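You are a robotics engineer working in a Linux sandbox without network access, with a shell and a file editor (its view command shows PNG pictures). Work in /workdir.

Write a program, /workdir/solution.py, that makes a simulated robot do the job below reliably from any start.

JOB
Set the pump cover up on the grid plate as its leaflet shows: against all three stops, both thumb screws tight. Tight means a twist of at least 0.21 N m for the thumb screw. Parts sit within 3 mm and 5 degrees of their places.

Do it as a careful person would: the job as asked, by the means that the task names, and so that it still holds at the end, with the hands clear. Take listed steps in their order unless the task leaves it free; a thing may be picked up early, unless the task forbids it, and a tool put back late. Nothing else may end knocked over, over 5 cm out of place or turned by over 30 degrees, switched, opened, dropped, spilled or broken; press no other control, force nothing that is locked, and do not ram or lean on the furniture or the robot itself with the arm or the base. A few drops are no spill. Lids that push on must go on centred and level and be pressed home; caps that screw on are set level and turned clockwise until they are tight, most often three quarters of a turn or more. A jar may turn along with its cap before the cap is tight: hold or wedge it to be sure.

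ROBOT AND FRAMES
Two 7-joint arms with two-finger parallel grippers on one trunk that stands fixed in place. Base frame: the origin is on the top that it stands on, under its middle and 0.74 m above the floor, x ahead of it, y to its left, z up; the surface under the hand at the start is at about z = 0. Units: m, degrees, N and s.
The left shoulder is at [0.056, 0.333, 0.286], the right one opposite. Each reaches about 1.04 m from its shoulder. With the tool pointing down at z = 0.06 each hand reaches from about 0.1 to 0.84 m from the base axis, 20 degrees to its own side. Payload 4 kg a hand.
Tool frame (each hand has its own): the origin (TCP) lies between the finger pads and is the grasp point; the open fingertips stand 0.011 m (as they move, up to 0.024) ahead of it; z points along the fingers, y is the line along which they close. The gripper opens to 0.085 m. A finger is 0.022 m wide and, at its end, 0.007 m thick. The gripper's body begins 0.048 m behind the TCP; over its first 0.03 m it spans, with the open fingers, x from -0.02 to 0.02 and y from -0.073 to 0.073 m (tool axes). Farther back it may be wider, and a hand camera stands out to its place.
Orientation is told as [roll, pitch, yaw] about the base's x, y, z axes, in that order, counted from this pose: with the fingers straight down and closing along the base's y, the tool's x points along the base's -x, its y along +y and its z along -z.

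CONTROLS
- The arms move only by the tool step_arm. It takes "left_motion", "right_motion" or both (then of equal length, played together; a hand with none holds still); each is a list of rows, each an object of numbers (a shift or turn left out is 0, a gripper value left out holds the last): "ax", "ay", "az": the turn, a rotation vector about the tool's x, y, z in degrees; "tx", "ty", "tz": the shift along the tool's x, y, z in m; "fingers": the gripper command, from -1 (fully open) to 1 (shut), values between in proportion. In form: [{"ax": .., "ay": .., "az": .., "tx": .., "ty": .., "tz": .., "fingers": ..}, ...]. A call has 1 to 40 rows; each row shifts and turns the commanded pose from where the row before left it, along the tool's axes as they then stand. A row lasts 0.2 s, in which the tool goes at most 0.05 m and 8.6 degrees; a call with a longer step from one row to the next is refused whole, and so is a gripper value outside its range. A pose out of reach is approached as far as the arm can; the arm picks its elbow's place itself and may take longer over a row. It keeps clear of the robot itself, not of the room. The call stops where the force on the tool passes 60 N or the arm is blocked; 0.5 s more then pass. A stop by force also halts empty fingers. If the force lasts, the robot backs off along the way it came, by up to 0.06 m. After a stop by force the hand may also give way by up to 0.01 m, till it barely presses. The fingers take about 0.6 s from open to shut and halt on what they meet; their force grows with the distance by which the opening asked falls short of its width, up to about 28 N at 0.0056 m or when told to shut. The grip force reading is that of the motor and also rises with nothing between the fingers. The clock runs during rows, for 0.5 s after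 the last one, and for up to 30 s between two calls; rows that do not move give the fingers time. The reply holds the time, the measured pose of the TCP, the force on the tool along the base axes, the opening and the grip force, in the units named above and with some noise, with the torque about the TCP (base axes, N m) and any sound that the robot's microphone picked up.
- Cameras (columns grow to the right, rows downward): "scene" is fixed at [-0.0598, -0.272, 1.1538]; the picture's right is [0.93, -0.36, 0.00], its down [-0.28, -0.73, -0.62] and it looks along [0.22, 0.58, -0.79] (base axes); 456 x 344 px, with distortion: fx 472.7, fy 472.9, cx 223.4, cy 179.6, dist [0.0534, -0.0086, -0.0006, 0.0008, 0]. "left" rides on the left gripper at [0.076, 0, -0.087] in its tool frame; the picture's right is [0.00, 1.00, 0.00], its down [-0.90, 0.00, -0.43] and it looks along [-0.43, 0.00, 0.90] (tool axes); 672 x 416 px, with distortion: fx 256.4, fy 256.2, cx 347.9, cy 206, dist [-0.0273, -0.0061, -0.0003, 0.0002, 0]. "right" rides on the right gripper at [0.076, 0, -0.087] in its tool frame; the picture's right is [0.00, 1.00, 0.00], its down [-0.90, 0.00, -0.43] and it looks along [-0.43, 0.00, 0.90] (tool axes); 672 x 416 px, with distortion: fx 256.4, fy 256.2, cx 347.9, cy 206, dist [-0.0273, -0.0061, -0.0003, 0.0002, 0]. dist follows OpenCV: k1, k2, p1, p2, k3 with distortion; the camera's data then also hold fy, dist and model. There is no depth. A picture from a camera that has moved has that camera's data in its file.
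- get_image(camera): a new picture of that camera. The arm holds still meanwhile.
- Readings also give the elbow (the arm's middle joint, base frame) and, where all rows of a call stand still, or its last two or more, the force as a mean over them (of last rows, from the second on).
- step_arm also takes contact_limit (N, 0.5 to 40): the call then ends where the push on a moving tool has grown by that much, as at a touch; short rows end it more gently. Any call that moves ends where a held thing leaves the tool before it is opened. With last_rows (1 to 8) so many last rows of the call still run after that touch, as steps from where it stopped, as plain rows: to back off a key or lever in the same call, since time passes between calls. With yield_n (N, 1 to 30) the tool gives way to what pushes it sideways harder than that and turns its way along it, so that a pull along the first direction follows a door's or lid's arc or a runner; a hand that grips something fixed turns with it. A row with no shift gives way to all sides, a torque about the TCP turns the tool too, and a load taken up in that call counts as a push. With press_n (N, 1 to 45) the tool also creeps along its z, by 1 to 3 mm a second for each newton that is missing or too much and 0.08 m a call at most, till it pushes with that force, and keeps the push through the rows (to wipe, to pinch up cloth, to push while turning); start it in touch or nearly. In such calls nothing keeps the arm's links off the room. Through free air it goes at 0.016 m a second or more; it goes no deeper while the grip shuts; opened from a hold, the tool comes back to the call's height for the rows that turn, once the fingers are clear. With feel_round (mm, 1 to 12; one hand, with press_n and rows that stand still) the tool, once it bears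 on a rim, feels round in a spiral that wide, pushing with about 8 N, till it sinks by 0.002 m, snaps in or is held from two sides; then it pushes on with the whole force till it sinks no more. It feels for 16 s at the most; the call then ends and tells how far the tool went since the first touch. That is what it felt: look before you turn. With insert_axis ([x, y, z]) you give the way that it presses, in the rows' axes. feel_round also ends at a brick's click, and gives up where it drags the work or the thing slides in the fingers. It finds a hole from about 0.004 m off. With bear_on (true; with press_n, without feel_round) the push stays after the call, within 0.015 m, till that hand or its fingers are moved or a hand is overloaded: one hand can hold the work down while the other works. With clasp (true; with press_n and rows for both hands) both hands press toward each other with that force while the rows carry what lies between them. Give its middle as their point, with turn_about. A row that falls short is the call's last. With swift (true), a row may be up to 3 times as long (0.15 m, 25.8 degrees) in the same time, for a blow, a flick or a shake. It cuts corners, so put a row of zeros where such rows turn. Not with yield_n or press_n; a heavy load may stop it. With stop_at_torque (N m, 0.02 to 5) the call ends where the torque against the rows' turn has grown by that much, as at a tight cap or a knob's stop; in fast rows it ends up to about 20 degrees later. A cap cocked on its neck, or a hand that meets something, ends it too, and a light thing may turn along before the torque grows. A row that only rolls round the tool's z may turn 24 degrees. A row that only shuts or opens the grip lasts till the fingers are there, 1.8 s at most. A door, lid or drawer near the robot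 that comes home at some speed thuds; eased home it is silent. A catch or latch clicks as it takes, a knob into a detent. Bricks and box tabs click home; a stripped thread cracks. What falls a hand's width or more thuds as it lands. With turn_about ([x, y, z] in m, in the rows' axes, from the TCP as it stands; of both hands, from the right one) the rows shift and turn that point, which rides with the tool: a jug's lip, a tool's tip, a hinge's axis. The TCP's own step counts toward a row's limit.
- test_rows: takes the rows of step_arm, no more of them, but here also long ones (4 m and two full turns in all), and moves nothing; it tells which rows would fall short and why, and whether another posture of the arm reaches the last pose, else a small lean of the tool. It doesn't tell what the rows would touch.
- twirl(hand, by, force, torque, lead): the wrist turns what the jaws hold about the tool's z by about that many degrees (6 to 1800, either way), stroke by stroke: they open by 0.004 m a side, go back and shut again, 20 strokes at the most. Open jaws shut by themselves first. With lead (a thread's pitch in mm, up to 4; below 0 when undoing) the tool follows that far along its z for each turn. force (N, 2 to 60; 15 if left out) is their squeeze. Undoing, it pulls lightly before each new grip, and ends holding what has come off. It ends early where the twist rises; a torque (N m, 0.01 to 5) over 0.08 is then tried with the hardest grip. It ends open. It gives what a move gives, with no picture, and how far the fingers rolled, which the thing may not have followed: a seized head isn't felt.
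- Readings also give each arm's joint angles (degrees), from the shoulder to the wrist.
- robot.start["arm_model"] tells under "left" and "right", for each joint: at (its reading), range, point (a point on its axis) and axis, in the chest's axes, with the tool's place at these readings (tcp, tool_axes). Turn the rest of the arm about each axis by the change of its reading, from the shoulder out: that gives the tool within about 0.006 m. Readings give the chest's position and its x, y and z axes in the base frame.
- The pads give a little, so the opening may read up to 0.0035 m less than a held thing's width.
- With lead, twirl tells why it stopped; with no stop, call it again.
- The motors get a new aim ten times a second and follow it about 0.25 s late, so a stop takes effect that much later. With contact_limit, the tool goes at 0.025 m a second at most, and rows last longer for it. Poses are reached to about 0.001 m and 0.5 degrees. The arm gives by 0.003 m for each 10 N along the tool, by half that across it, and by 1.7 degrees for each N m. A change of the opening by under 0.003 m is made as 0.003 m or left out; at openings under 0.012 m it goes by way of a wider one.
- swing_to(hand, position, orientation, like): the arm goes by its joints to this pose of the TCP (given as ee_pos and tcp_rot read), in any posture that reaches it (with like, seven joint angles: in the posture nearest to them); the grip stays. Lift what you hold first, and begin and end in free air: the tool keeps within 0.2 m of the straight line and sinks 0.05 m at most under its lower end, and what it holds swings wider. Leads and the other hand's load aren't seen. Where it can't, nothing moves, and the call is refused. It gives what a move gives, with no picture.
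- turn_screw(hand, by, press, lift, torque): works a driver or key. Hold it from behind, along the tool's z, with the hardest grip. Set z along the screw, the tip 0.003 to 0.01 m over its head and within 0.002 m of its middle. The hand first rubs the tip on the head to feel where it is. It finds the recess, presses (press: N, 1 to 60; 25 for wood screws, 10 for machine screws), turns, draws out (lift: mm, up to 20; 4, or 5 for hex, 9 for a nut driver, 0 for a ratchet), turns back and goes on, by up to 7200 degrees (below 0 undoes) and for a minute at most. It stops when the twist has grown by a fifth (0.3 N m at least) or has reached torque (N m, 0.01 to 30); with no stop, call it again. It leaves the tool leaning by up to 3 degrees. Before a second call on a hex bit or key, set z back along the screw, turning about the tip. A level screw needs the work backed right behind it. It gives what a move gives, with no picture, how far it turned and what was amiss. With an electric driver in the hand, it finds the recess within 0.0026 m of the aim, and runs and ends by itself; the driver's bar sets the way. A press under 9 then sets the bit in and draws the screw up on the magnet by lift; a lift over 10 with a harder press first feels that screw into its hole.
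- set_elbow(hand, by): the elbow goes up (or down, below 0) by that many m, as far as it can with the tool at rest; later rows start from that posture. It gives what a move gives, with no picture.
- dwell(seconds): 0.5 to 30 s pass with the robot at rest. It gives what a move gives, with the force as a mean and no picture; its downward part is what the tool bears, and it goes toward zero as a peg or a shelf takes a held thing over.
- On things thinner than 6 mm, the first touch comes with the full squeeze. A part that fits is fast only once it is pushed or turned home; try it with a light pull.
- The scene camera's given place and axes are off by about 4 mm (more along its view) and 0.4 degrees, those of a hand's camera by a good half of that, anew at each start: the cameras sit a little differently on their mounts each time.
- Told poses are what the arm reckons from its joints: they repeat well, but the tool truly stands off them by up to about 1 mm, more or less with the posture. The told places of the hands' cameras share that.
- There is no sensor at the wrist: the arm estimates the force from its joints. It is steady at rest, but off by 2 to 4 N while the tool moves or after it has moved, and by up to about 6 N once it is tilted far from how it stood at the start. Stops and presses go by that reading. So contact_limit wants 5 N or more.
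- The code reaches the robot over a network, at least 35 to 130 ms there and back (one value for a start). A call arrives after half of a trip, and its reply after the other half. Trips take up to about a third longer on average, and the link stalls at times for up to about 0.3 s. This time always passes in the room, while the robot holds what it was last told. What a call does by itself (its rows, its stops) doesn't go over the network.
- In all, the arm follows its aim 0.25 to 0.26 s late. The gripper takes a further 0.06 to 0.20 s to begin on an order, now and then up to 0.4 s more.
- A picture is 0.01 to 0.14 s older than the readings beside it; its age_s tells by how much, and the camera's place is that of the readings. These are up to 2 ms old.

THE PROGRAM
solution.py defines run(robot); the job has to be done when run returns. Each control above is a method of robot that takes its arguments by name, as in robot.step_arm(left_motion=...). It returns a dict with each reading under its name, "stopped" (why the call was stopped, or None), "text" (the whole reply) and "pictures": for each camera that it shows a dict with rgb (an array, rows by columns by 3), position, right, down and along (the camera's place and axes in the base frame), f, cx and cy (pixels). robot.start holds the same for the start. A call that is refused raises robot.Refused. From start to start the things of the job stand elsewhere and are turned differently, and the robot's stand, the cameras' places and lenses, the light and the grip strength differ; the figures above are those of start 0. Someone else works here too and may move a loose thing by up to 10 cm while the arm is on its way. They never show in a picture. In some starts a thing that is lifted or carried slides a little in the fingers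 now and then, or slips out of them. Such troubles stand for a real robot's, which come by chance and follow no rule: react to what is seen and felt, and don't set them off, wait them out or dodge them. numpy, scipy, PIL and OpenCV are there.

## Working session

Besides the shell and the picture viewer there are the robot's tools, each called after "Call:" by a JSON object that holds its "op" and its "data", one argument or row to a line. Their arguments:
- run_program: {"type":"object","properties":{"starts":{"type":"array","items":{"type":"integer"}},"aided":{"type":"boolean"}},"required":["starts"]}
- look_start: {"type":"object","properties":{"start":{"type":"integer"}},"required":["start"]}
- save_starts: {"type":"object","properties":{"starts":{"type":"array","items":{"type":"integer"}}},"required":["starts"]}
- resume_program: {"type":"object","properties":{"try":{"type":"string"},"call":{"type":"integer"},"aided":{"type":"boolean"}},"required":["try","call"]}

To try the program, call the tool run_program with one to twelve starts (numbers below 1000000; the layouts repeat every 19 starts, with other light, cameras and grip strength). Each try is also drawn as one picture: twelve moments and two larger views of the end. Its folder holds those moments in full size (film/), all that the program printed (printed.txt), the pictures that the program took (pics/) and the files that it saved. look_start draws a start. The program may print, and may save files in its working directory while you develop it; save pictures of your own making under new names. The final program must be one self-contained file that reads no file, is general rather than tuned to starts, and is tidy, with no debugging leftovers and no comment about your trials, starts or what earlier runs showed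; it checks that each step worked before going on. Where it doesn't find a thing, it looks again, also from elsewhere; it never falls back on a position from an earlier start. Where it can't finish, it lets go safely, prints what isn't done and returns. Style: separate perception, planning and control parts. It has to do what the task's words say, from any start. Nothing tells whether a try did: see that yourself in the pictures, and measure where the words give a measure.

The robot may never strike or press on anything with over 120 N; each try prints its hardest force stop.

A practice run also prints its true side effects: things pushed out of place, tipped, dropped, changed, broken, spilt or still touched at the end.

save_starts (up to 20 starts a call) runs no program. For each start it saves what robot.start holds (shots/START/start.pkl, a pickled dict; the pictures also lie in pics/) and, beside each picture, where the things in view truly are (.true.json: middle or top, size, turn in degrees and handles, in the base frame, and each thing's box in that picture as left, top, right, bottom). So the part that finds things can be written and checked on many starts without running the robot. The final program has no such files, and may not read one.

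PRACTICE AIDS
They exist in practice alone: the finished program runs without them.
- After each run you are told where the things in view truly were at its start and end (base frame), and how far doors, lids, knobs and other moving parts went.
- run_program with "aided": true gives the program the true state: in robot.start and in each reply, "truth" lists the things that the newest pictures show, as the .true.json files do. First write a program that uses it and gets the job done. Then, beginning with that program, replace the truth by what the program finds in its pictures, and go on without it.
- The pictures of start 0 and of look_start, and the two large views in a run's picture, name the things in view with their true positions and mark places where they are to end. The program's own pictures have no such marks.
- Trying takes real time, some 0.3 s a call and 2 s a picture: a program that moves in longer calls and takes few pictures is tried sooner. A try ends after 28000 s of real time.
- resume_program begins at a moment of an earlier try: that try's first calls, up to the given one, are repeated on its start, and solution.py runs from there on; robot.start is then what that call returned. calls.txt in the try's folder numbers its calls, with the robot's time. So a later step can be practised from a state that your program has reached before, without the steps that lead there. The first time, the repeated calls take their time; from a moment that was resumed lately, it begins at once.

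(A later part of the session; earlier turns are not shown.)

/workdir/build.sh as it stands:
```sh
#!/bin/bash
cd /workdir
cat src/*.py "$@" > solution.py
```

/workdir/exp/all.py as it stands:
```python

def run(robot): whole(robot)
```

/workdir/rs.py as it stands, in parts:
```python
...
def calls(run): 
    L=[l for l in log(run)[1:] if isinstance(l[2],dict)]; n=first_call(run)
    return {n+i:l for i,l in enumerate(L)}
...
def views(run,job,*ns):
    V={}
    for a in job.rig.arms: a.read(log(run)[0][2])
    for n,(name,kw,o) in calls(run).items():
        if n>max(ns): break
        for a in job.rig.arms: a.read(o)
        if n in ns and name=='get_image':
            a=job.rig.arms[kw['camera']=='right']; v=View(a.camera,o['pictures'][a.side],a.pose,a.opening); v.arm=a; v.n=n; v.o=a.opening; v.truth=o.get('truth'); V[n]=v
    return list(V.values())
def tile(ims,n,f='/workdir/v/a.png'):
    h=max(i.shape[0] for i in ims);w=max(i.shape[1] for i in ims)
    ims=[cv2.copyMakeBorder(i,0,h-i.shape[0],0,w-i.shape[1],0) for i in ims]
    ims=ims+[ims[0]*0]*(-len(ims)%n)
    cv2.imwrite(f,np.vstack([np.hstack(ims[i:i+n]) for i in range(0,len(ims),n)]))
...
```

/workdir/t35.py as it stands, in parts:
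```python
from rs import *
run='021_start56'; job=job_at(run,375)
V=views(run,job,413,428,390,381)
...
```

```bash
cd /workdir && cat > t37.py <<'E'
from rs import *
ims=[]
for run,ck,ns in (('021_start45',None,(522,527)),('021_start47',None,(256,261)),('021_start49',None,(490,495)),('021_start56',None,(150,155)),('021_start56',None,(637,642))):
    C=calls(run)
    for n in ns:
        name,kw,o=C[n]; im=o['pictures'][kw['camera']]['rgb'][:,:,::-1]
        im=cv2.resize(im[60:360,198:498].copy(),(400,400)); cv2.putText(im,f'{run[-2:]} {n}',(5,20),0,.6,(255,0,255),2); ims.append(im)
tile(ims,4)
E
python t37.py; for r in 45 47 49 56; do echo "=== $r"; grep -v '^  #' runs/021_start$r/trace.txt | grep -B7 -A4 "did not stay" | grep -v "in_hand\|identify\|CK"| cut -c1-260; done
```

```text
=== 45
[towards 4.6s] l thumb screw (0.060,-0.003) T60 -> bench w28 lean 0/-20 gap 8.0/8.0 cost 3.1
[sighted 2.0s] l thumb screw (0.060,-0.004) T67 -> bench w28 lean 7/20 gap 8.0/8.0 cost 2.9
[still_there 0.0s] thumb screw NONE
PRINT Setback: a thumb screw did not stay where it was put.
[search_near 0.7s] strap [64, -4, 34] T0; tower [209, -94, 45] T0; tower [125, -75, 44] T0; screw [-203, -178, -2] T80 missing []
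[towards 0.6s] r strap (0.064,-0.004) T0 -> (2, 0) w20 lean -0/0 gap 8.0/8.0 cost 2.7
=== 47
[towards 9.3s] l heel post (-0.134,0.093) T90 -> bench w18 lean 0/0 gap 8.0/8.0 cost 4.1
[sighted 1.6s] l heel post (-0.133,0.093) T90 -> bench w18 lean -0/0 gap 8.0/8.0 cost 2.1
[still_there 0.0s] heel post NONE
PRINT Setback: a heel post did not stay where it was put.
[search_near 0.4s] cover [-14, 163, -8] T0; strap [-184, 171, -10] T0; strap [262, 141, -10] T0; screw [148, -32, -1] T80; screw [302, 20, -2] T80; tower [73, -118, 44] T0; tower [209, -88, 44] T0;  post [-249, -230, -7] T90 missing []
[towards 0.9s] l heel post (-0.249,-0.230) T90 -> (3, 0) w18 lean 60/-30 gap 8.0/8.0 cost 5.0
=== 49
[towards 7.9s] l thumb screw (0.157,-0.020) T80 -> bench w12 lean -31/-18 gap 2.0/8.0 cost 10.9
[sighted 2.1s] l thumb screw (0.157,-0.021) T80 -> bench w12 lean -31/-18 gap 2.0/8.0 cost 9.0
[still_there 0.0s] thumb screw NONE
PRINT Setback: a thumb screw did not stay where it was put.
[search_near 3.7s] tower [127, -49, 45] T0; tower [208, -110, 44] T0 missing ['thumb screw']
=== 56
[towards 30.5s] r rest (-0.090,-0.300) T179 -> bench w20 lean 61/-30 gap 8.0/8.0 cost 5.0
[sighted 2.9s] r rest (-0.089,-0.301) T180 -> bench w20 lean 60/-30 gap 8.0/8.0 cost 4.8
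[still_there 0.0s] rest NONE
PRINT Setback: a rest did not stay where it was put.
[search_near 0.4s] stop [-153, 142, 16] T0; stop [-16, -136, 16] T0; stop [-329, -50, 16] T0;  post [-46, -91, 11] T0;  post [170, 207, 12] T0; cover [32, 147, -8] T0; strap [-340, 164, -10] T0; strap [133, 55, -10] T0; screw [223, 102, -2] T80; screw [204, -1
[towards 7.2s] r rest (-0.089,-0.299) T90 -> bench w20 lean -0/0 gap 8.0/8.0 cost 4.4
--
[towards 1.1s] r thumb screw (0.223,0.103) T80 -> (2, 0) w28 lean 50/-30 gap 8.0/8.0 cost 4.3
[sighted 2.4s] r thumb screw (0.224,0.102) T80 -> (2, 0) w28 lean 50/-30 gap 8.0/8.0 cost 4.1
[still_there 0.0s] thumb screw NONE
PRINT Setback: a thumb screw did not stay where it was put.
[search_near 1.8s] tower [-118, 98, 44] T0; tower [90, -60, 47] T0 missing []
[search_near 0.1s] tower [-118, 98, 44] T0; tower [90, -60, 47] T0 missing []
[inspect 6.4s] rest[0.1,0.1,-0.5]0.7 rest[-0.3,0.3,-0.5]0.7 rest[-0.3,-0.0,-0.5]1.1 stop[-0.6,0.0,0.2]2.0 stop[-0.1,1.0,0.1]2.8 stop[0.1,0.7,-0.4]1.5 post[0.0,0.1,-0.3]0.8 post[0.2,0.2,0.0]1.0 cover[-1.4,1.2,0.1]0.4 strap[0.4,0.2,0.3]0.6 strap[0.6,-0.5,-0.4]1.
```

View /workdir/v/a.png

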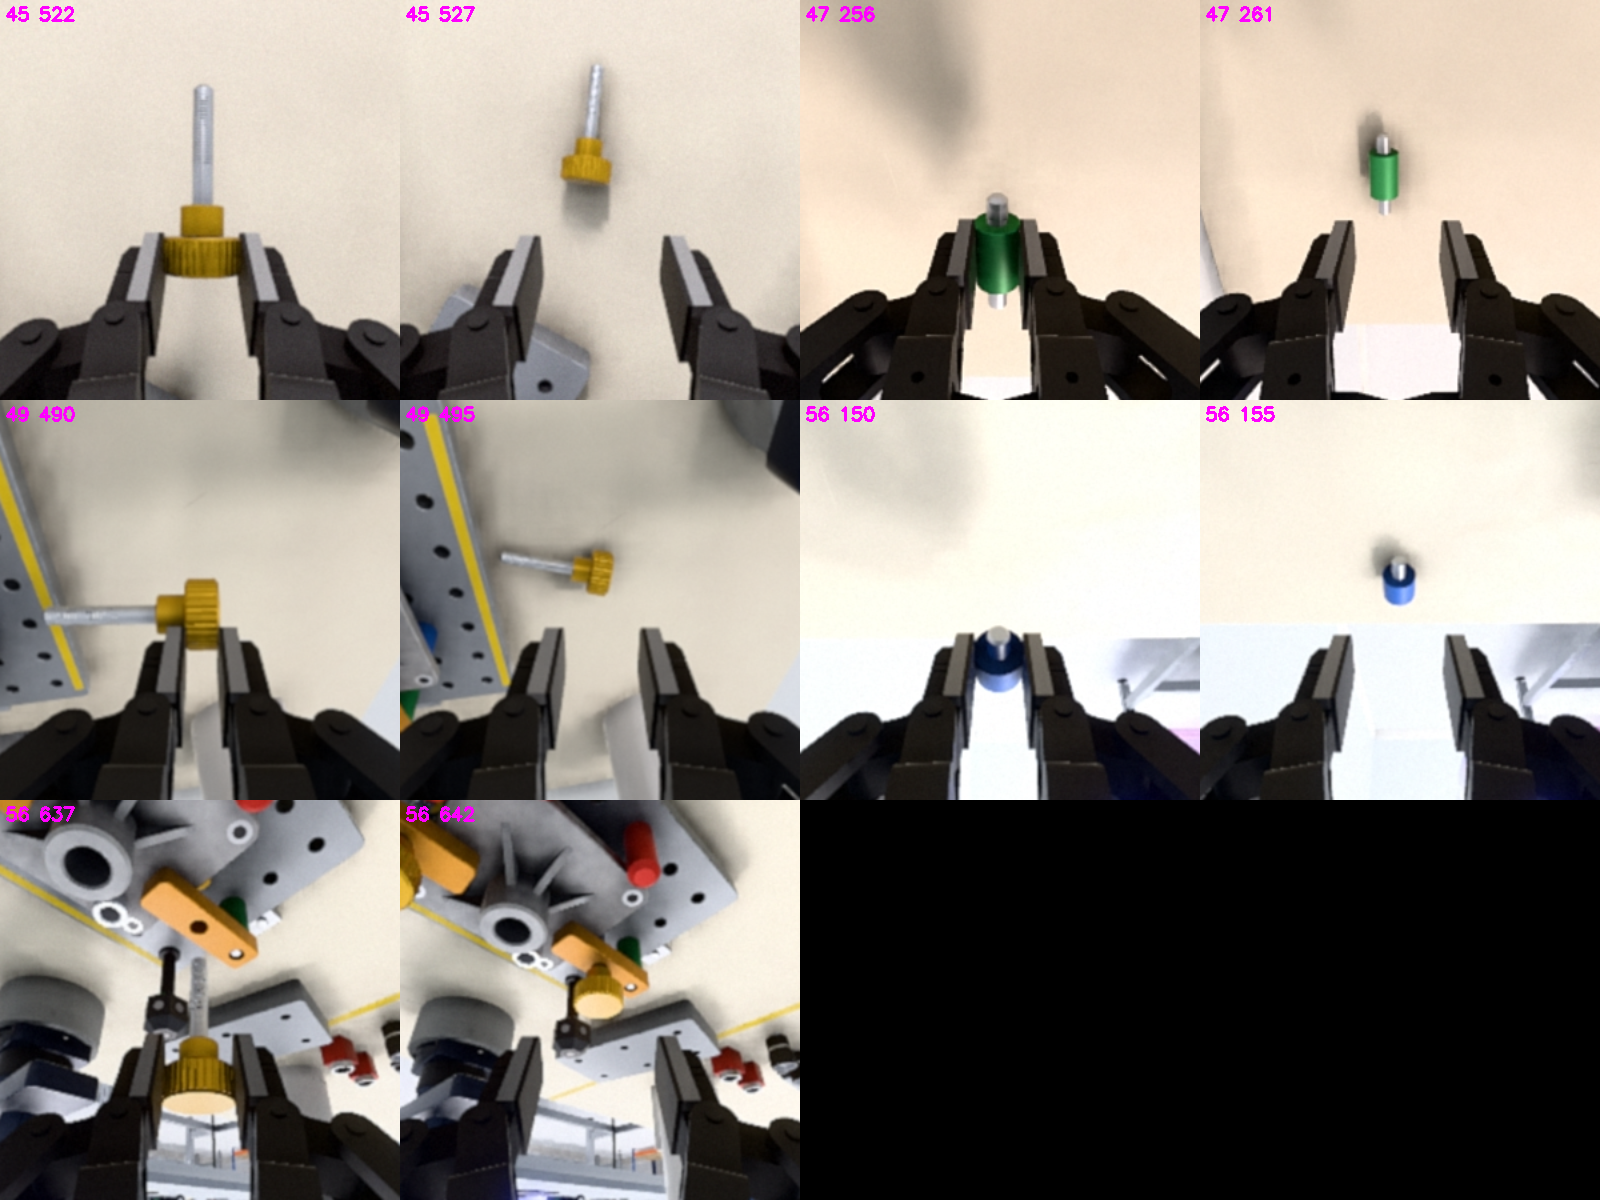

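```bash
cd /workdir && ./build.sh exp/spies.py exp/all.py
```

```text
(no output)
```

Call:
{"op": "run_program", "data": {
  "starts": [39,41,42,43,46,48,51,52,53,54,55,63]
}}

```text
start 39: the program ran to its end; ended at 1454 s after 597 calls; force stops 0; side effects: none; picture: runs/024_start39/film.png
truly, at the start (base frame, m): blue rest middle [0.285, 0.386, 0.017], turned 88.0 degrees; blue rest middle [0.154, 0.086, 0.017], turned -24.0 degrees; blue rest middle [0.277, 0.232, 0.017], turned 100.0 degrees; red stop middle [0.197, 0.121, 0.026], turned -165.0 degrees; red stop middle [0.124, 0.218, 0.026], turned -39.0 degrees; red stop middle [0.404, 0.195, 0.026], turned 103.0 degrees; cast pump cover middle [0.475, 0.07, 0.017], turned -90.0 degrees; green heel post middle [0.231, -0.085, 0.026], turned 37.0 degrees; target tower middle [0.164, -0.196, 0.041], turned -161.0 degrees; clamp strap middle [0.487, 0.206, 0.006], turned -36.0 degrees; green heel post middle [0.431, -0.006, 0.026], turned -115.0 degrees; target tower middle [0.433, -0.095, 0.041], turned -96.0 degrees; clamp strap middle [0.494, -0.16, 0.006], turned 139.0 degrees; thumb screw middle [0.29, -0.071, 0.01], turned 76.0 degrees; thumb screw middle [0.308, -0.22, 0.01], turned 145.0 degrees; set-up leaflet middle [0.642, 0.07, 0.133], turned -90.0 degrees
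truly, at the end (base frame, m): blue rest middle [0.283, 0.1, 0.02], turned 148.0 degrees; blue rest middle [0.343, 0.1, 0.02], turned -40.0 degrees; blue rest middle [0.054, -0.015, 0.017], turned 16.0 degrees; red stop middle [0.197, 0.121, 0.026], turned -165.0 degrees; red stop middle [0.124, 0.218, 0.026], turned -39.0 degrees; red stop middle [0.404, 0.195, 0.026], turned 103.0 degrees; cast pump cover middle [0.475, 0.07, 0.017], turned -90.0 degrees; green heel post middle [0.231, -0.085, 0.026], turned 37.0 degrees; target tower middle [0.164, -0.196, 0.041], turned -161.0 degrees; clamp strap middle [0.487, 0.206, 0.006], turned -36.0 degrees; green heel post middle [0.431, -0.006, 0.026], turned -115.0 degrees; target tower middle [0.433, -0.095, 0.041], turned -96.0 degrees; clamp strap middle [0.494, -0.16, 0.006], turned 139.0 degrees; thumb screw middle [0.29, -0.071, 0.01], turned 76.0 degrees; thumb screw middle [0.308, -0.22, 0.01], turned 145.0 degrees
Setback: the left arm was stopped: stopped (left hand): the held thing left the tool; the commanded pose is now the measured one.
Setback: a rest was not lifted.
Setback: a rest was not lifted.
Setback: a rest was not lifted.
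Setback: a rest was not lifted.
Setback: a rest was not lifted.
Setback: the hand met something on its way to a rest.
Setback: the hand met something on its way to a rest.
Setback: the hand met something on its way to a rest.
Setback: a rest was not lifted.
Setback: a rest was not lifted.
Setback: a rest was not lifted.
Setback: a rest was not lifted.
Setback: a rest was not lifted.
The pump cover is not set up: no way was found to bring the rest at hole (1, 0) into place.
Not in place: rest at hole (1, 0), stop at hole (-2, 1), stop at hole (-1, 2), stop at hole (1, 2), heel post at hole (-3, 0), heel post at hole (3, 0), cover at hole (0, 0), strap at hole (-2, 0), strap at hole (2, 0), thumb screw at hole (-2, 0), thumb screw at hole (2, 0), tower at hole (-3, 2), tower at hole (3, 2).
Not tight: thumb screw at hole (-2, 0), thumb screw at hole (2, 0).

start 41: the program ran to its end; ended at 1614 s after 595 calls; force stops 0; side effects: none; picture: runs/024_start41/film.png
truly, at the start (base frame, m): blue rest middle [0.358, 0.2, 0.017], turned -170.0 degrees; blue rest middle [0.178, 0.366, 0.017], turned -1.0 degrees; blue rest middle [0.493, 0.26, 0.017], turned 35.0 degrees; red stop middle [0.202, 0.176, 0.026], turned 119.0 degrees; red stop middle [0.32, 0.399, 0.026], turned 91.0 degrees; red stop middle [0.395, 0.212, 0.026], turned 146.0 degrees; cast pump cover middle [0.485, 0.075, 0.017], turned -94.0 degrees; green heel post middle [0.195, -0.218, 0.026], turned -178.0 degrees; target tower middle [0.369, -0.073, 0.041], turned -32.0 degrees; clamp strap middle [0.468, 0.335, 0.006], turned 104.0 degrees; green heel post middle [0.42, -0.04, 0.026], turned -48.0 degrees; target tower middle [0.21, -0.079, 0.041], turned 159.0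 degrees; clamp strap middle [0.443, 0.189, 0.006], turned 72.0 degrees; thumb screw middle [0.323, -0.122, 0.039], turned -90.0 degrees; thumb screw middle [0.401, -0.243, 0.01], turned 5.0 degrees; rest and stop holder middle [0.323, 0.29, 0.01], turned -90.0 degrees
truly, at the end (base frame, m): blue rest middle [0.283, 0.1, 0.019], turned 5.0 degrees; red stop middle [0.343, 0.13, 0.029], turned 102.0 degrees; red stop middle [0.373, 0.04, 0.029], turned 68.0 degrees; red stop middle [0.374, 0.1, 0.029], turned 145.0 degrees; cast pump cover middle [0.319, 0.072, 0.053], turned -91.0 degrees; green heel post middle [0.313, -0.02, 0.029], turned -119.0 degrees; target tower middle [0.373, 0.16, 0.044], turned -30.0 degrees; clamp strap middle [0.312, 0.007, 0.05], turned -88.0 degrees; green heel post middle [0.313, 0.16, 0.029], turned 43.0 degrees; target tower middle [0.373, -0.02, 0.044], turned 150.0 degrees; clamp strap middle [0.313, 0.134, 0.05], turned 91.0 degrees; thumb screw middle [0.313, 0.13, 0.045], turned -105.0 degrees; thumb screw middle [0.313, 0.01, 0.045], turned -12.0 degrees
The pump cover is set up.

start 42: the program ran to its end; ended at 1364 s after 591 calls; force stops 0; side effects: none; picture: runs/024_start42/film.png
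truly, at the start (base frame, m): blue rest middle [0.166, 0.12, 0.017], turned 129.0 degrees; blue rest middle [0.423, 0.378, 0.017], turned -6.0 degrees; blue rest middle [0.25, 0.192, 0.017], turned 116.0 degrees; red stop middle [0.136, 0.256, 0.026], turned 23.0 degrees; red stop middle [0.125, 0.209, 0.026], turned -167.0 degrees; red stop middle [0.429, 0.196, 0.026], turned -64.0 degrees; cast pump cover middle [0.467, -0.013, 0.017], turned 78.0 degrees; green heel post middle [0.343, 0.16, 0.029], turned -91.0 degrees; target tower middle [0.221, -0.045, 0.041], turned 44.0 degrees; clamp strap middle [0.489, 0.256, 0.006], turned 59.0 degrees; green heel post middle [0.109, -0.104, 0.026], turned -125.0 degrees; target tower middle [0.153, -0.038, 0.041], turned 68.0 degrees; clamp strap middle [0.117, -0.069, 0.006], turned 134.0 degrees; thumb screw middle [0.326, -0.061, 0.01], turned 100.0 degrees; thumb screw middle [0.345, -0.199, 0.039], turned -98.0 degrees; set-up leaflet middle [0.642, 0.07, 0.133], turned -90.0 degrees
truly, at the end (base frame, m): blue rest middle [0.283, 0.1, 0.019], turned 113.0 degrees; red stop middle [0.374, 0.04, 0.029], turned -22.0 degrees; red stop middle [0.373, 0.1, 0.029], turned 118.0 degrees; red stop middle [0.343, 0.131, 0.029], turned -79.0 degrees; cast pump cover middle [0.319, 0.071, 0.053], turned -90.0 degrees; green heel post middle [0.313, 0.16, 0.029], turned -61.0 degrees; target tower middle [0.373, 0.16, 0.044], turned 30.0 degrees; clamp strap middle [0.313, 0.133, 0.05], turned 90.0 degrees; green heel post middle [0.313, -0.02, 0.029], turned -125.0 degrees; target tower middle [0.373, -0.02, 0.044], turned 90.0 degrees; clamp strap middle [0.312, 0.006, 0.05], turned -89.0 degrees; thumb screw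 middle [0.313, 0.01, 0.045], turned 30.0 degrees; thumb screw middle [0.313, 0.13, 0.045], turned -116.0 degrees
Setback: a thumb screw did not stay where it was put.
The pump cover is set up.

start 43: the program ran to its end; ended at 1375 s after 572 calls; force stops 0; side effects: none; picture: runs/024_start43/film.png
truly, at the start (base frame, m): blue rest middle [0.488, 0.201, 0.017], turned 10.0 degrees; blue rest middle [0.334, 0.409, 0.017], turned 58.0 degrees; blue rest middle [0.206, 0.236, 0.017], turned 6.0 degrees; red stop middle [0.111, 0.142, 0.026], turned 127.0 degrees; red stop middle [0.219, 0.376, 0.026], turned 155.0 degrees; red stop middle [0.364, 0.211, 0.026], turned 157.0 degrees; cast pump cover middle [0.473, 0.064, 0.017], turned -88.0 degrees; green heel post middle [0.484, -0.133, 0.026], turned -51.0 degrees; target tower middle [0.402, -0.255, 0.041], turned -115.0 degrees; clamp strap middle [0.446, 0.248, 0.006], turned -82.0 degrees; green heel post middle [0.162, -0.25, 0.026], turned 175.0 degrees; target tower middle [0.47, -0.049, 0.041], turned -19.0 degrees; clamp strap middle [0.156, 0.081, 0.006], turned -147.0 degrees; thumb screw middle [0.298, -0.066, 0.01], turned 130.0 degrees; thumb screw middle [0.146, -0.147, 0.01], turned -167.0 degrees; rest and stop holder middle [0.323, 0.29, 0.01], turned -90.0 degrees
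truly, at the end (base frame, m): blue rest middle [0.313, 0.04, 0.019], turned 133.0 degrees; blue rest middle [0.283, 0.1, 0.019], turned -9.0 degrees; red stop middle [0.373, 0.1, 0.029], turned 82.0 degrees; red stop middle [0.373, 0.04, 0.029], turned -176.0 degrees; red stop middle [0.343, 0.13, 0.029], turned 164.0 degrees; cast pump cover middle [0.318, 0.071, 0.053], turned -90.0 degrees; green heel post middle [0.313, 0.16, 0.029], turned -33.0 degrees; target tower middle [0.373, 0.16, 0.044], turned -30.0 degrees; clamp strap middle [0.314, 0.006, 0.05], turned -91.0 degrees; green heel post middle [0.313, -0.02, 0.029], turned 173.0 degrees; target tower middle [0.373, -0.02, 0.044], turned -30.0 degrees; clamp strap middle [0.314, 0.133, 0.05], turned 92.0 degrees; thumb screw middle [0.313, 0.13, 0.045], turned -96.0 degrees; thumb screw middle [0.313, 0.01, 0.045], turned -120.0 degrees
Setback: the fingers do not hold the strap.
The pump cover is set up.

start 46: the program ran to its end; ended at 1609 s after 660 calls; force stops 0; side effects: none; picture: runs/024_start46/film.png
truly, at the start (base frame, m): blue rest middle [0.107, 0.106, 0.017], turned 67.0 degrees; blue rest middle [0.098, 0.204, 0.017], turned -144.0 degrees; blue rest middle [0.201, 0.317, 0.017], turned -110.0 degrees; red stop middle [0.261, 0.212, 0.008], turned -2.0 degrees; red stop middle [0.387, 0.398, 0.026], turned 53.0 degrees; red stop middle [0.434, 0.213, 0.026], turned 74.0 degrees; cast pump cover middle [0.486, 0.109, 0.017], turned 94.0 degrees; green heel post middle [0.204, 0.103, 0.026], turned -125.0 degrees; target tower middle [0.499, -0.05, 0.017], turned 145.0 degrees; clamp strap middle [0.476, 0.288, 0.006], turned 135.0 degrees; green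 heel post middle [0.223, -0.102, 0.026], turned 109.0 degrees; target tower middle [0.453, -0.206, 0.041], turned 17.0 degrees; clamp strap middle [0.481, -0.025, 0.006], turned -73.0 degrees; thumb screw middle [0.362, -0.055, 0.01], turned -150.0 degrees; thumb screw middle [0.32, -0.221, 0.01], turned -4.0 degrees; clamp holder middle [0.327, -0.161, 0.012], turned -92.0 degrees
truly, at the end (base frame, m): red stop middle [0.373, 0.04, 0.029], turned -85.0 degrees; red stop middle [0.373, 0.1, 0.029], turned -37.0 degrees; red stop middle [0.343, 0.131, 0.029], turned 75.0 degrees; cast pump cover middle [0.318, 0.072, 0.053], turned -90.0 degrees; green heel post middle [0.313, 0.16, 0.029], turned -155.0 degrees; target tower middle [0.373, -0.02, 0.044], turned -32.0 degrees; clamp strap middle [0.312, 0.006, 0.05], turned -88.0 degrees; green heel post middle [0.313, -0.02, 0.029], turned 124.0 degrees; target tower middle [0.373, 0.16, 0.044], turned 90.0 degrees; clamp strap middle [0.313, 0.134, 0.05], turned 90.0 degrees; thumb screw middle [0.313, 0.13, 0.045], turned -97.0 degrees; thumb screw middle [0.313, 0.01, 0.045], turned 160.0 degrees
The pump cover is set up.

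start 48: the program ran to its end; ended at 1531 s after 636 calls; force stops 0; side effects: none; picture: runs/024_start48/film.png
truly, at the start (base frame, m): blue rest middle [0.442, 0.316, 0.017], turned 62.0 degrees; blue rest middle [0.396, 0.363, 0.017], turned -37.0 degrees; blue rest middle [0.074, 0.232, 0.017], turned 170.0 degrees; red stop middle [0.18, 0.195, 0.026], turned 36.0 degrees; red stop middle [0.267, 0.318, 0.033], turned -90.0 degrees; red stop middle [0.433, 0.207, 0.026], turned -161.0 degrees; cast pump cover middle [0.454, 0.061, 0.017], turned 167.0 degrees; green heel post middle [0.386, -0.064, 0.026], turned -106.0 degrees; target tower middle [0.445, -0.102, 0.041], turned 30.0 degrees; clamp strap middle [0.272, 0.4, 0.006], turned -93.0 degrees; green heel post middle [0.183, 0.027, 0.026], turned 1.0 degrees; target tower middle [0.468, 0.156, 0.041], turned -134.0 degrees; clamp strap middle [0.1, -0.01, 0.006], turned 161.0 degrees; thumb screw middle [0.253, -0.09, 0.01], turned -110.0 degrees; thumb screw middle [0.259, -0.222, 0.026], turned -33.0 degrees; rest and stop holder middle [0.267, 0.29, 0.01], turned -90.0 degrees
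truly, at the end (base frame, m): blue rest middle [0.343, 0.1, 0.019], turned 32.0 degrees; blue rest middle [0.283, 0.1, 0.019], turned -111.0 degrees; red stop middle [0.374, 0.1, 0.029], turned -11.0 degrees; red stop middle [0.343, 0.131, 0.029], turned -45.0 degrees; red stop middle [0.374, 0.04, 0.029], turned 154.0 degrees; cast pump cover middle [0.319, 0.072, 0.053], turned -90.0 degrees; green heel post middle [0.313, 0.16, 0.029], turned -106.0 degrees; target tower middle [0.373, -0.02, 0.044], turned 30.0 degrees; clamp strap middle [0.313, 0.133, 0.05], turned 90.0 degrees; green heel post middle [0.313, -0.02, 0.029], turned 1.0 degrees; target tower middle [0.373, 0.16, 0.044], turned -150.0 degrees; clamp strap middle [0.312, 0.007, 0.05], turned -89.0 degrees; thumb screw middle [0.313, 0.01, 0.045], turned -83.0 degrees; thumb screw middle [0.313, 0.13, 0.045], turned -51.0 degrees
Setback: a strap did not stay where it was put.
Setback: a thumb screw did not stay where it was put.
The pump cover is set up.

start 51: the program ran to its end; ended at 2098 s after 698 calls; force stops 0; side effects: none; picture: runs/024_start51/film.png
truly, at the start (base frame, m): blue rest middle [-0.005, 0.223, 0.017], turned -11.0 degrees; blue rest middle [0.121, 0.181, 0.017], turned 100.0 degrees; blue rest middle [0.38, 0.262, 0.017], turned 72.0 degrees; red stop middle [0.038, 0.19, 0.026], turned -47.0 degrees; red stop middle [0.233, 0.394, 0.026], turned -109.0 degrees; red stop middle [0.383, 0.205, 0.026], turned 171.0 degrees; cast pump cover middle [0.371, 0.091, 0.017], turned -170.0 degrees; green heel post middle [0.165, -0.211, 0.026], turned -87.0 degrees; target tower middle [0.069, -0.089, 0.041], turned -125.0 degrees; clamp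 strap middle [0.392, 0.345, 0.006], turned -11.0 degrees; green heel post middle [0.357, -0.06, 0.026], turned 155.0 degrees; target tower middle [0.105, 0.085, 0.041], turned -125.0 degrees; clamp strap middle [0.382, -0.137, 0.006], turned -50.0 degrees; thumb screw middle [0.226, -0.047, 0.018], turned -86.0 degrees; thumb screw middle [0.23, -0.176, 0.039], turned -89.0 degrees; set-up leaflet middle [0.548, 0.058, 0.133], turned -90.0 degrees
truly, at the end (base frame, m): blue rest middle [0.183, 0.1, 0.019], turned 85.0 degrees; red stop middle [0.243, 0.131, 0.029], turned -77.0 degrees; red stop middle [0.273, 0.04, 0.029], turned -63.0 degrees; red stop middle [0.273, 0.1, 0.029], turned 168.0 degrees; cast pump cover middle [0.218, 0.072, 0.053], turned -91.0 degrees; green heel post middle [0.213, -0.019, 0.029], turned -86.0 degrees; target tower middle [0.273, 0.16, 0.044], turned -30.0 degrees; clamp strap middle [0.212, 0.006, 0.05], turned -88.0 degrees; green heel post middle [0.213, 0.16, 0.029], turned -144.0 degrees; target tower middle [0.273, -0.02, 0.044], turned -150.0 degrees; clamp strap middle [0.214, 0.134, 0.05], turned 92.0 degrees; thumb screw middle [0.213, 0.01, 0.045], turned 46.0 degrees; thumb screw middle [0.213, 0.13, 0.045], turned 145.0 degrees
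Setback: the thumb screw is not in the fingers as it should be.
The pump cover is set up.

start 52: the program ran to its end; ended at 1339 s after 570 calls; force stops 0; side effects: none; picture: runs/024_start52/film.png
truly, at the start (base frame, m): blue rest middle [0.408, 0.213, 0.017], turned 156.0 degrees; blue rest middle [0.151, 0.209, 0.017], turned -82.0 degrees; blue rest middle [0.44, 0.332, 0.017], turned -167.0 degrees; red stop middle [0.071, 0.212, 0.026], turned -118.0 degrees; red stop middle [0.31, 0.382, 0.026], turned -12.0 degrees; red stop middle [0.455, 0.28, 0.026], turned -18.0 degrees; cast pump cover middle [0.456, 0.041, 0.017], turned 0.0 degrees; green heel post middle [0.194, -0.222, 0.026], turned 173.0 degrees; target tower middle [0.066, -0.156, 0.011], turned -12.0 degrees; clamp strap middle [0.457, 0.148, 0.006], turned 100.0 degrees; green heel post middle [0.303, -0.053, 0.031], turned -29.0 degrees; target tower middle [0.165, 0.024, 0.041], turned -59.0 degrees; clamp strap middle [0.495, -0.066, 0.006], turned -138.0 degrees; thumb screw middle [0.346, -0.103, 0.039], turned -90.0 degrees; thumb screw middle [0.333, -0.224, 0.01], turned 147.0 degrees; rest and stop holder middle [0.323, 0.29, 0.01], turned -90.0 degrees
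truly, at the end (base frame, m): red stop middle [0.373, 0.1, 0.029], turned -178.0 degrees; red stop middle [0.373, 0.04, 0.029], turned -73.0 degrees; red stop middle [0.343, 0.131, 0.029], turned -63.0 degrees; cast pump cover middle [0.318, 0.072, 0.053], turned -90.0 degrees; green heel post middle [0.313, -0.02, 0.029], turned 174.0 degrees; target tower middle [0.373, -0.02, 0.044], turned -90.0 degrees; clamp strap middle [0.313, 0.134, 0.05], turned 91.0 degrees; green heel post middle [0.313, 0.16, 0.029], turned -28.0 degrees; target tower middle [0.373, 0.16, 0.044], turned -30.0 degrees; clamp strap middle [0.313, 0.006, 0.05], turned -89.0 degrees; thumb screw middle [0.313, 0.13, 0.045], turned -99.0 degrees; thumb screw middle [0.313, 0.01, 0.045], turned -117.0 degrees
The pump cover is set up.

start 53: the program ran to its end; ended at 1674 s after 747 calls; force stops 0; side effects: none; picture: runs/024_start53/film.png
truly, at the start (base frame, m): blue rest middle [0.502, 0.256, 0.017], turned 170.0 degrees; blue rest middle [0.306, 0.216, 0.017], turned 94.0 degrees; blue rest middle [0.152, 0.083, 0.017], turned 122.0 degrees; red stop middle [0.214, 0.236, 0.008], turned 95.0 degrees; red stop middle [0.2, 0.407, 0.026], turned 79.0 degrees; red stop middle [0.473, 0.183, 0.026], turned -103.0 degrees; cast pump cover middle [0.475, 0.07, 0.017], turned -90.0 degrees; green heel post middle [0.48, -0.175, 0.026], turned -50.0 degrees; target tower middle [0.456, -0.072, 0.041], turned 41.0 degrees; clamp strap middle [0.404, 0.113, 0.006], turned 91.0 degrees; green heel post middle [0.182, -0.112, 0.026], turned -176.0 degrees; target tower middle [0.469, -0.017, 0.041], turned -15.0 degrees; clamp strap middle [0.439, -0.047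, 0.006], turned 95.0 degrees; thumb screw middle [0.236, -0.068, 0.01], turned -70.0 degrees; thumb screw middle [0.172, -0.186, 0.01], turned -90.0 degrees; rest and stop holder middle [0.323, 0.29, 0.01], turned -90.0 degrees
truly, at the end (base frame, m): red stop middle [0.373, 0.04, 0.029], turned 177.0 degrees; red stop middle [0.373, 0.1, 0.029], turned 139.0 degrees; red stop middle [0.343, 0.13, 0.029], turned -116.0 degrees; cast pump cover middle [0.319, 0.071, 0.053], turned -90.0 degrees; green heel post middle [0.313, -0.02, 0.029], turned -38.0 degrees; target tower middle [0.373, -0.02, 0.044], turned 30.0 degrees; clamp strap middle [0.312, 0.133, 0.05], turned 89.0 degrees; green heel post middle [0.313, 0.16, 0.029], turned -100.0 degrees; target tower middle [0.373, 0.16, 0.044], turned 30.0 degrees; clamp strap middle [0.312, 0.006, 0.05], turned -89.0 degrees; thumb screw middle [0.313, 0.01, 0.045], turned -13.0 degrees; thumb screw middle [0.313, 0.13, 0.045], turned -180.0 degrees
Setback: the fingers do not hold the rest.
Setback: a cover was not lifted.
Setback: the left hand was stopped: stopped in row 3 (left hand): the held thing left the tool; the commanded pose is now the measured one.
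The pump cover is set up.

start 54: the program ran to its end; ended at 1735 s after 709 calls; force stops 0; side effects: none; picture: runs/024_start54/film.png
truly, at the start (base frame, m): blue rest middle [0.463, 0.37, 0.017], turned -41.0 degrees; blue rest middle [0.191, 0.179, 0.017], turned -35.0 degrees; blue rest middle [0.474, 0.313, 0.017], turned 101.0 degrees; red stop middle [0.095, 0.19, 0.026], turned 8.0 degrees; red stop middle [0.328, 0.215, 0.026], turned -147.0 degrees; red stop middle [0.35, 0.203, 0.008], turned 117.0 degrees; cast pump cover middle [0.457, -0.009, 0.017], turned -21.0 degrees; green heel post middle [0.219, -0.146, 0.026], turned -169.0 degrees; target tower middle [0.366, 0.235, 0.022], turned 23.0 degrees; clamp strap middle [0.45, 0.188, 0.006], turned 128.0 degrees; green heel post middle [0.216, 0.056, 0.026], turned 84.0 degrees; target tower middle [0.197, 0.016, 0.041], turned 10.0 degrees; clamp strap middle [0.191, 0.104, 0.006], turned 65.0 degrees; thumb screw middle [0.156, -0.057, 0.01], turned 77.0 degrees; thumb screw middle [0.4, -0.196, 0.039], turned -83.0 degrees; clamp holder middle [0.397, -0.168, 0.012], turned -83.0 degrees
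truly, at the end (base frame, m): blue rest middle [0.313, 0.04, 0.019], turned -81.0 degrees; blue rest middle [0.283, 0.1, 0.019], turned 26.0 degrees; red stop middle [0.343, 0.131, 0.029], turned -35.0 degrees; red stop middle [0.374, 0.1, 0.029], turned -175.0 degrees; red stop middle [0.373, 0.04, 0.029], turned -3.0 degrees; cast pump cover middle [0.319, 0.072, 0.053], turned -91.0 degrees; green heel post middle [0.313, 0.16, 0.029], turned -123.0 degrees; target tower middle [0.373, -0.02, 0.044], turned 29.0 degrees; clamp strap middle [0.314, 0.134, 0.05], turned 92.0 degrees; green heel post middle [0.313, -0.02, 0.029], turned 83.0 degrees; target tower middle [0.373, 0.16, 0.044], turned 90.0 degrees; clamp strap middle [0.312, 0.006, 0.05], turned -89.0 degrees; thumb screw middle [0.313, 0.01, 0.045], turned -136.0 degrees; thumb screw middle [0.313, 0.13, 0.045], turned -84.0 degrees
Setback: the heel post is not in the fingers as it should be.
Setback: a tower did not stay where it was put.
The pump cover is set up.

start 55: the program did not end by itself; ended at 806 s after 388 calls; force stops 0; side effects: none; picture: runs/024_start55/film.png
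truly, at the start (base frame, m): blue rest middle [0.449, 0.195, 0.017], turned -48.0 degrees; blue rest middle [0.161, 0.029, 0.01], turned 138.0 degrees; blue rest middle [0.127, 0.16, 0.017], turned 162.0 degrees; red stop middle [0.251, 0.266, 0.033], turned -91.0 degrees; red stop middle [0.425, 0.323, 0.026], turned -86.0 degrees; red stop middle [0.515, 0.189, 0.026], turned 16.0 degrees; cast pump cover middle [0.46, 0.094, 0.017], turned -89.0 degrees; green heel post middle [0.268, -0.063, 0.026], turned 76.0 degrees; target tower middle [0.367, -0.153, 0.041], turned 60.0 degrees; clamp strap middle [0.229, 0.39, 0.006], turned -157.0 degrees; green heel post middle [0.441, -0.12, 0.026], turned -51.0 degrees; target tower middle [0.452, -0.043, 0.041], turned -33.0 degrees; clamp strap middle [0.471, -0.133, 0.006], turned -55.0 degrees; thumb screw middle [0.315, -0.018, 0.035], turned 81.0 degrees; thumb screw middle [0.258, -0.198, 0.039], turned -106.0 degrees; rest and stop holder middle [0.313, 0.293, 0.01], turned -91.0 degrees
truly, at the end (base frame, m): red stop middle [0.373, 0.04, 0.029], turned -106.0 degrees; red stop middle [0.373, 0.1, 0.029], turned -117.0 degrees; cast pump cover middle [0.319, 0.071, 0.053], turned -90.0 degrees; target tower middle [0.367, -0.153, 0.041], turned 60.0 degrees; clamp strap middle [0.196, 0.271, 0.01], turned -116.0 degrees; green heel post middle [0.313, -0.02, 0.029], turned -35.0 degrees; target tower middle [0.452, -0.043, 0.041], turned -33.0 degrees; clamp strap middle [0.313, 0.134, 0.05], turned 90.0 degrees; thumb screw middle [0.253, -0.02, 0.035], turned 95.0 degrees; thumb screw middle [0.258, -0.198, 0.039], turned -106.0 degrees
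Setback: the right arm was stopped: stopped (right hand): the held thing left the tool; the commanded pose is now the measured one.

start 63: the program ran to its end; ended at 1840 s after 753 calls; force stops 0; side effects: none; picture: runs/024_start63/film.png
truly, at the start (base frame, m): blue rest middle [0.471, 0.658, 0.017], turned -54.0 degrees; blue rest middle [0.343, 0.758, 0.017], turned 31.0 degrees; blue rest middle [0.446, 0.501, 0.017], turned -144.0 degrees; red stop middle [0.1, 0.621, 0.026], turned 153.0 degrees; red stop middle [0.172, 0.675, 0.026], turned -173.0 degrees; red stop middle [0.451, 0.551, 0.008], turned 169.0 degrees; cast pump cover middle [0.478, 0.365, 0.017], turned -89.0 degrees; green heel post middle [0.414, 0.304, 0.009], turned -131.0 degrees; target tower middle [0.23, 0.188, 0.041], turned 56.0 degrees; clamp strap middle [0.45, 0.46, 0.006], turned 177.0 degrees; green heel post middle [0.449, 0.23, 0.009], turned -133.0 degrees; target tower middle [0.202, 0.133, 0.041], turned 37.0 degrees; clamp strap middle [0.48, 0.172, 0.006], turned 48.0 degrees; thumb screw middle [0.291, 0.275, 0.01], turned 110.0 degrees; thumb screw middle [0.336, 0.17, 0.039], turned -91.0 degrees; set-up leaflet middle [0.645, 0.418, 0.133], turned -88.0 degrees
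truly, at the end (base frame, m): red stop middle [0.373, 0.45, 0.029], turned 79.0 degrees; red stop middle [0.343, 0.481, 0.029], turned 111.0 degrees; red stop middle [0.373, 0.39, 0.029], turned -115.0 degrees; cast pump cover middle [0.318, 0.421, 0.053], turned -90.0 degrees; green heel post middle [0.313, 0.51, 0.029], turned 87.0 degrees; target tower middle [0.373, 0.33, 0.044], turned 91.0 degrees; clamp strap middle [0.313, 0.484, 0.05], turned 90.0 degrees; green heel post middle [0.313, 0.33, 0.029], turned 146.0 degrees; target tower middle [0.373, 0.51, 0.044], turned 90.0 degrees; clamp strap middle [0.313, 0.356, 0.05], turned -90.0 degrees; thumb screw middle [0.313, 0.36, 0.045], turned -152.0 degrees; thumb screw middle [0.313, 0.48, 0.045], turned -65.0 degrees
The pump cover is set up.
```

```bash
cd /workdir; grep NOTE runs/024*/trace.txt | cut -c1-200; tail -25 runs/024_start55/trace.txt | cut -c1-330; cat runs/024_start55/printed.txt; tail -3 runs/024_start55/calls.txt; ls -la --time-style=full-iso runs/024_start55 runs/024_start54 runs/024_start63| head -40; dmesg 2>/dev/null | tail -5; free -m; df -h /workdir | tail -1
```

```text
runs/024_start55/trace.txt:NOTE 346 ['heard: thud']
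  #367 img right
  #368 swing r t735     -> [97.5, 65.3, 212.9] [-10.5, -5.5, 104.4] F[-1.0, 0.0, -1.0] o85.1
  #369 img right
  #370 swing r t738     -> [269.1, -108.1, 203.4] [-5.4, 22.8, 50.5] F[-1.0, -2.0, -1.0] o85.1
  #371 img right
  #372 swing r t740     -> [141.4, 198.5, 163.6] [0.6, 15.4, 4.9] F[-0.0, 0.0, 1.0] o85.1
  #373 img right
  #374 swing r t743     -> [527.6, 152.6, 227.5] [1.5, 10.5, -44.4] F[-0.0, -0.0, 1.0] o85.1
  #375 img right
  #376 swing r t745     -> [502.1, 243.2, 199.3] [5.2, 39.2, -44.9] F[0.0, 0.0, 1.0] o85.1
  #377 img right
  #378 swing r t751     -> [419.8, -314.1, 680.2] [59.9, 0.0, -90.1] F[0.0, -1.0, 0.0] o85.1
  #379 swing l t757     -> [528.5, 6.4, 488.7] [12.3, -20.5, -63.2] F[-0.0, -1.0, -3.0] o31.7
  #380 swing l t760     -> [264.4, -263.9, 175.1] [5.2, 15.2, -92.1] F[-0.0, -0.0, 1.0] o31.7
  #381 img left
  #382 swing l t764     -> [562.7, 314.1, 252.6] [-5.1, 18.9, -116.1] F[0.0, -0.0, -0.0] o31.7
  #383 img left
  #384 swing l t767     -> [170.0, 82.4, 165.7] [-15.9, 3.0, -165.9] F[2.0, -0.0, 0.0] o31.7
  #385 swing l t770     -> [-62.3, 205.2, 174.4] [-6.4, 6.0, 144.0] F[2.0, -3.0, -2.0] o31.7
  #386 img left
[take_stock 29.1s] 13 views, 2 holders; strap [-202, -116, -6] T90; screw [89, -59, 45] T0; screw [268, -55, 49] T0; tower [113, 139, 44] T0; tower [222, 54, 44] T0 missing []
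== CK 386 strap at hole (2, 0)
[towards 9.7s] r strap (-0.202,-0.116) T90 -> bench w12 lean -0/0 gap 7.5/8.0 cost 9.8
  #387 swing l t803     -> [290.9, 60.2, 306.1] [12.7, -1.8, -113.3] F[-2.0, -0.0, -0.0] o31.7
  #388 swing l t806     -> [419.6, 313.8, 680.0] [56.2, -25.9, -74.1] F[2.0, -2.0, -2.0] o31.7
Setback: the right arm was stopped: stopped (right hand): the held thing left the tool; the commanded pose is now the measured one.
386 770.3 s get_image
387 803.3 s swing_to
388 805.7 s swing_to
runs/024_start54:
total 4884
drwxr-xr-x  5 agent agent    4096 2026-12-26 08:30:51.037319436 +0000 .
drwxr-xr-x 80 agent agent    4096 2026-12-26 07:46:38.777438546 +0000 ..
-rw-r--r--  1 agent agent   15029 1970-01-01 00:00:00.000000000 +0000 calls.txt
drwxr-xr-x  2 agent agent    4096 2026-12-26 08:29:12.393323866 +0000 ck
drwxr-xr-x  2 agent agent    4096 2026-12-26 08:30:50.965319439 +0000 film
-rw-r--r--  1 agent agent 1301109 1970-01-01 00:00:00.000000000 +0000 film.png
-rw-r--r--  1 agent agent 3410687 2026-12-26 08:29:41.114464174 +0000 log.pkl
drwxr-xr-x  2 agent agent   12288 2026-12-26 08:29:27.990866165 +0000 pics
-rw-r--r--  1 agent agent     136 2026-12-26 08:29:34.555692154 +0000 printed.txt
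-rw-r--r--  1 agent agent  147142 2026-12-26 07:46:12.438842679 +0000 solution.py
-rw-r--r--  1 agent agent   85989 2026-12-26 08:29:41.114464174 +0000 trace.txt

runs/024_start55:
total 4224
drwxr-xr-x  5 agent agent    4096 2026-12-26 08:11:30.961371534 +0000 .
drwxr-xr-x 80 agent agent    4096 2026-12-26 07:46:38.777438546 +0000 ..
-rw-r--r--  1 agent agent    8100 1970-01-01 00:00:00.000000000 +0000 calls.txt
drwxr-xr-x  2 agent agent    4096 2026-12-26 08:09:56.741375765 +0000 ck
drwxr-xr-x  2 agent agent    4096 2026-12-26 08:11:30.861371538 +0000 film
-rw-r--r--  1 agent agent 1267619 1970-01-01 00:00:00.000000000 +0000 film.png
-rw-r--r--  1 agent agent 2818960 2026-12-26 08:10:37.929373915 +0000 log.pkl
drwxr-xr-x  2 agent agent   12288 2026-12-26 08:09:10.392907344 +0000 pics
-rw-r--r--  1 agent agent     132 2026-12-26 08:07:31.642388301 +0000 printed.txt
-rw-r--r--  1 agent agent  147142 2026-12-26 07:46:13.257141266 +0000 solution.py
-rw-r--r--  1 agent agent   40454 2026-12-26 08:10:37.929373915 +0000 trace.txt

runs/024_start63:
total 4952
drwxr-xr-x  5 agent agent    4096 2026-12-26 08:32:28.029315080 +0000 .
drwxr-xr-x 80 agent agent    4096 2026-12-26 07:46:38.777438546 +0000 ..
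-rw-r--r--  1 agent agent   16007 1970-01-01 00:00:00.000000000 +0000 calls.txt
drwxr-xr-x  2 agent agent    4096 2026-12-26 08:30:33.111707513 +0000 ck
drwxr-xr-x  2 agent agent    4096 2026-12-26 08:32:27.953315084 +0000 film
-rw-r--r--  1 agent agent 1246993 1970-01-01 00:00:00.000000000 +0000 film.png
-rw-r--r--  1 agent agent 3515092 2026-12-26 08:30:59.066961720 +0000 log.pkl
drwxr-xr-x  2 agent agent   16384 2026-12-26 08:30:47.638032733 +0000 pics
-rw-r--r--  1 agent agent      26 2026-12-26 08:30:53.431218233 +0000 printed.txt
-rw-r--r--  1 agent agent  147142 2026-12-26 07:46:36.501392122 +0000 solution.py
               total        used        free      shared  buff/cache   available
Mem:            3984         384        2868          13         969        3600
Swap:              0           0           0
/dev/vda        252G  9.6G   72G  12% /
```

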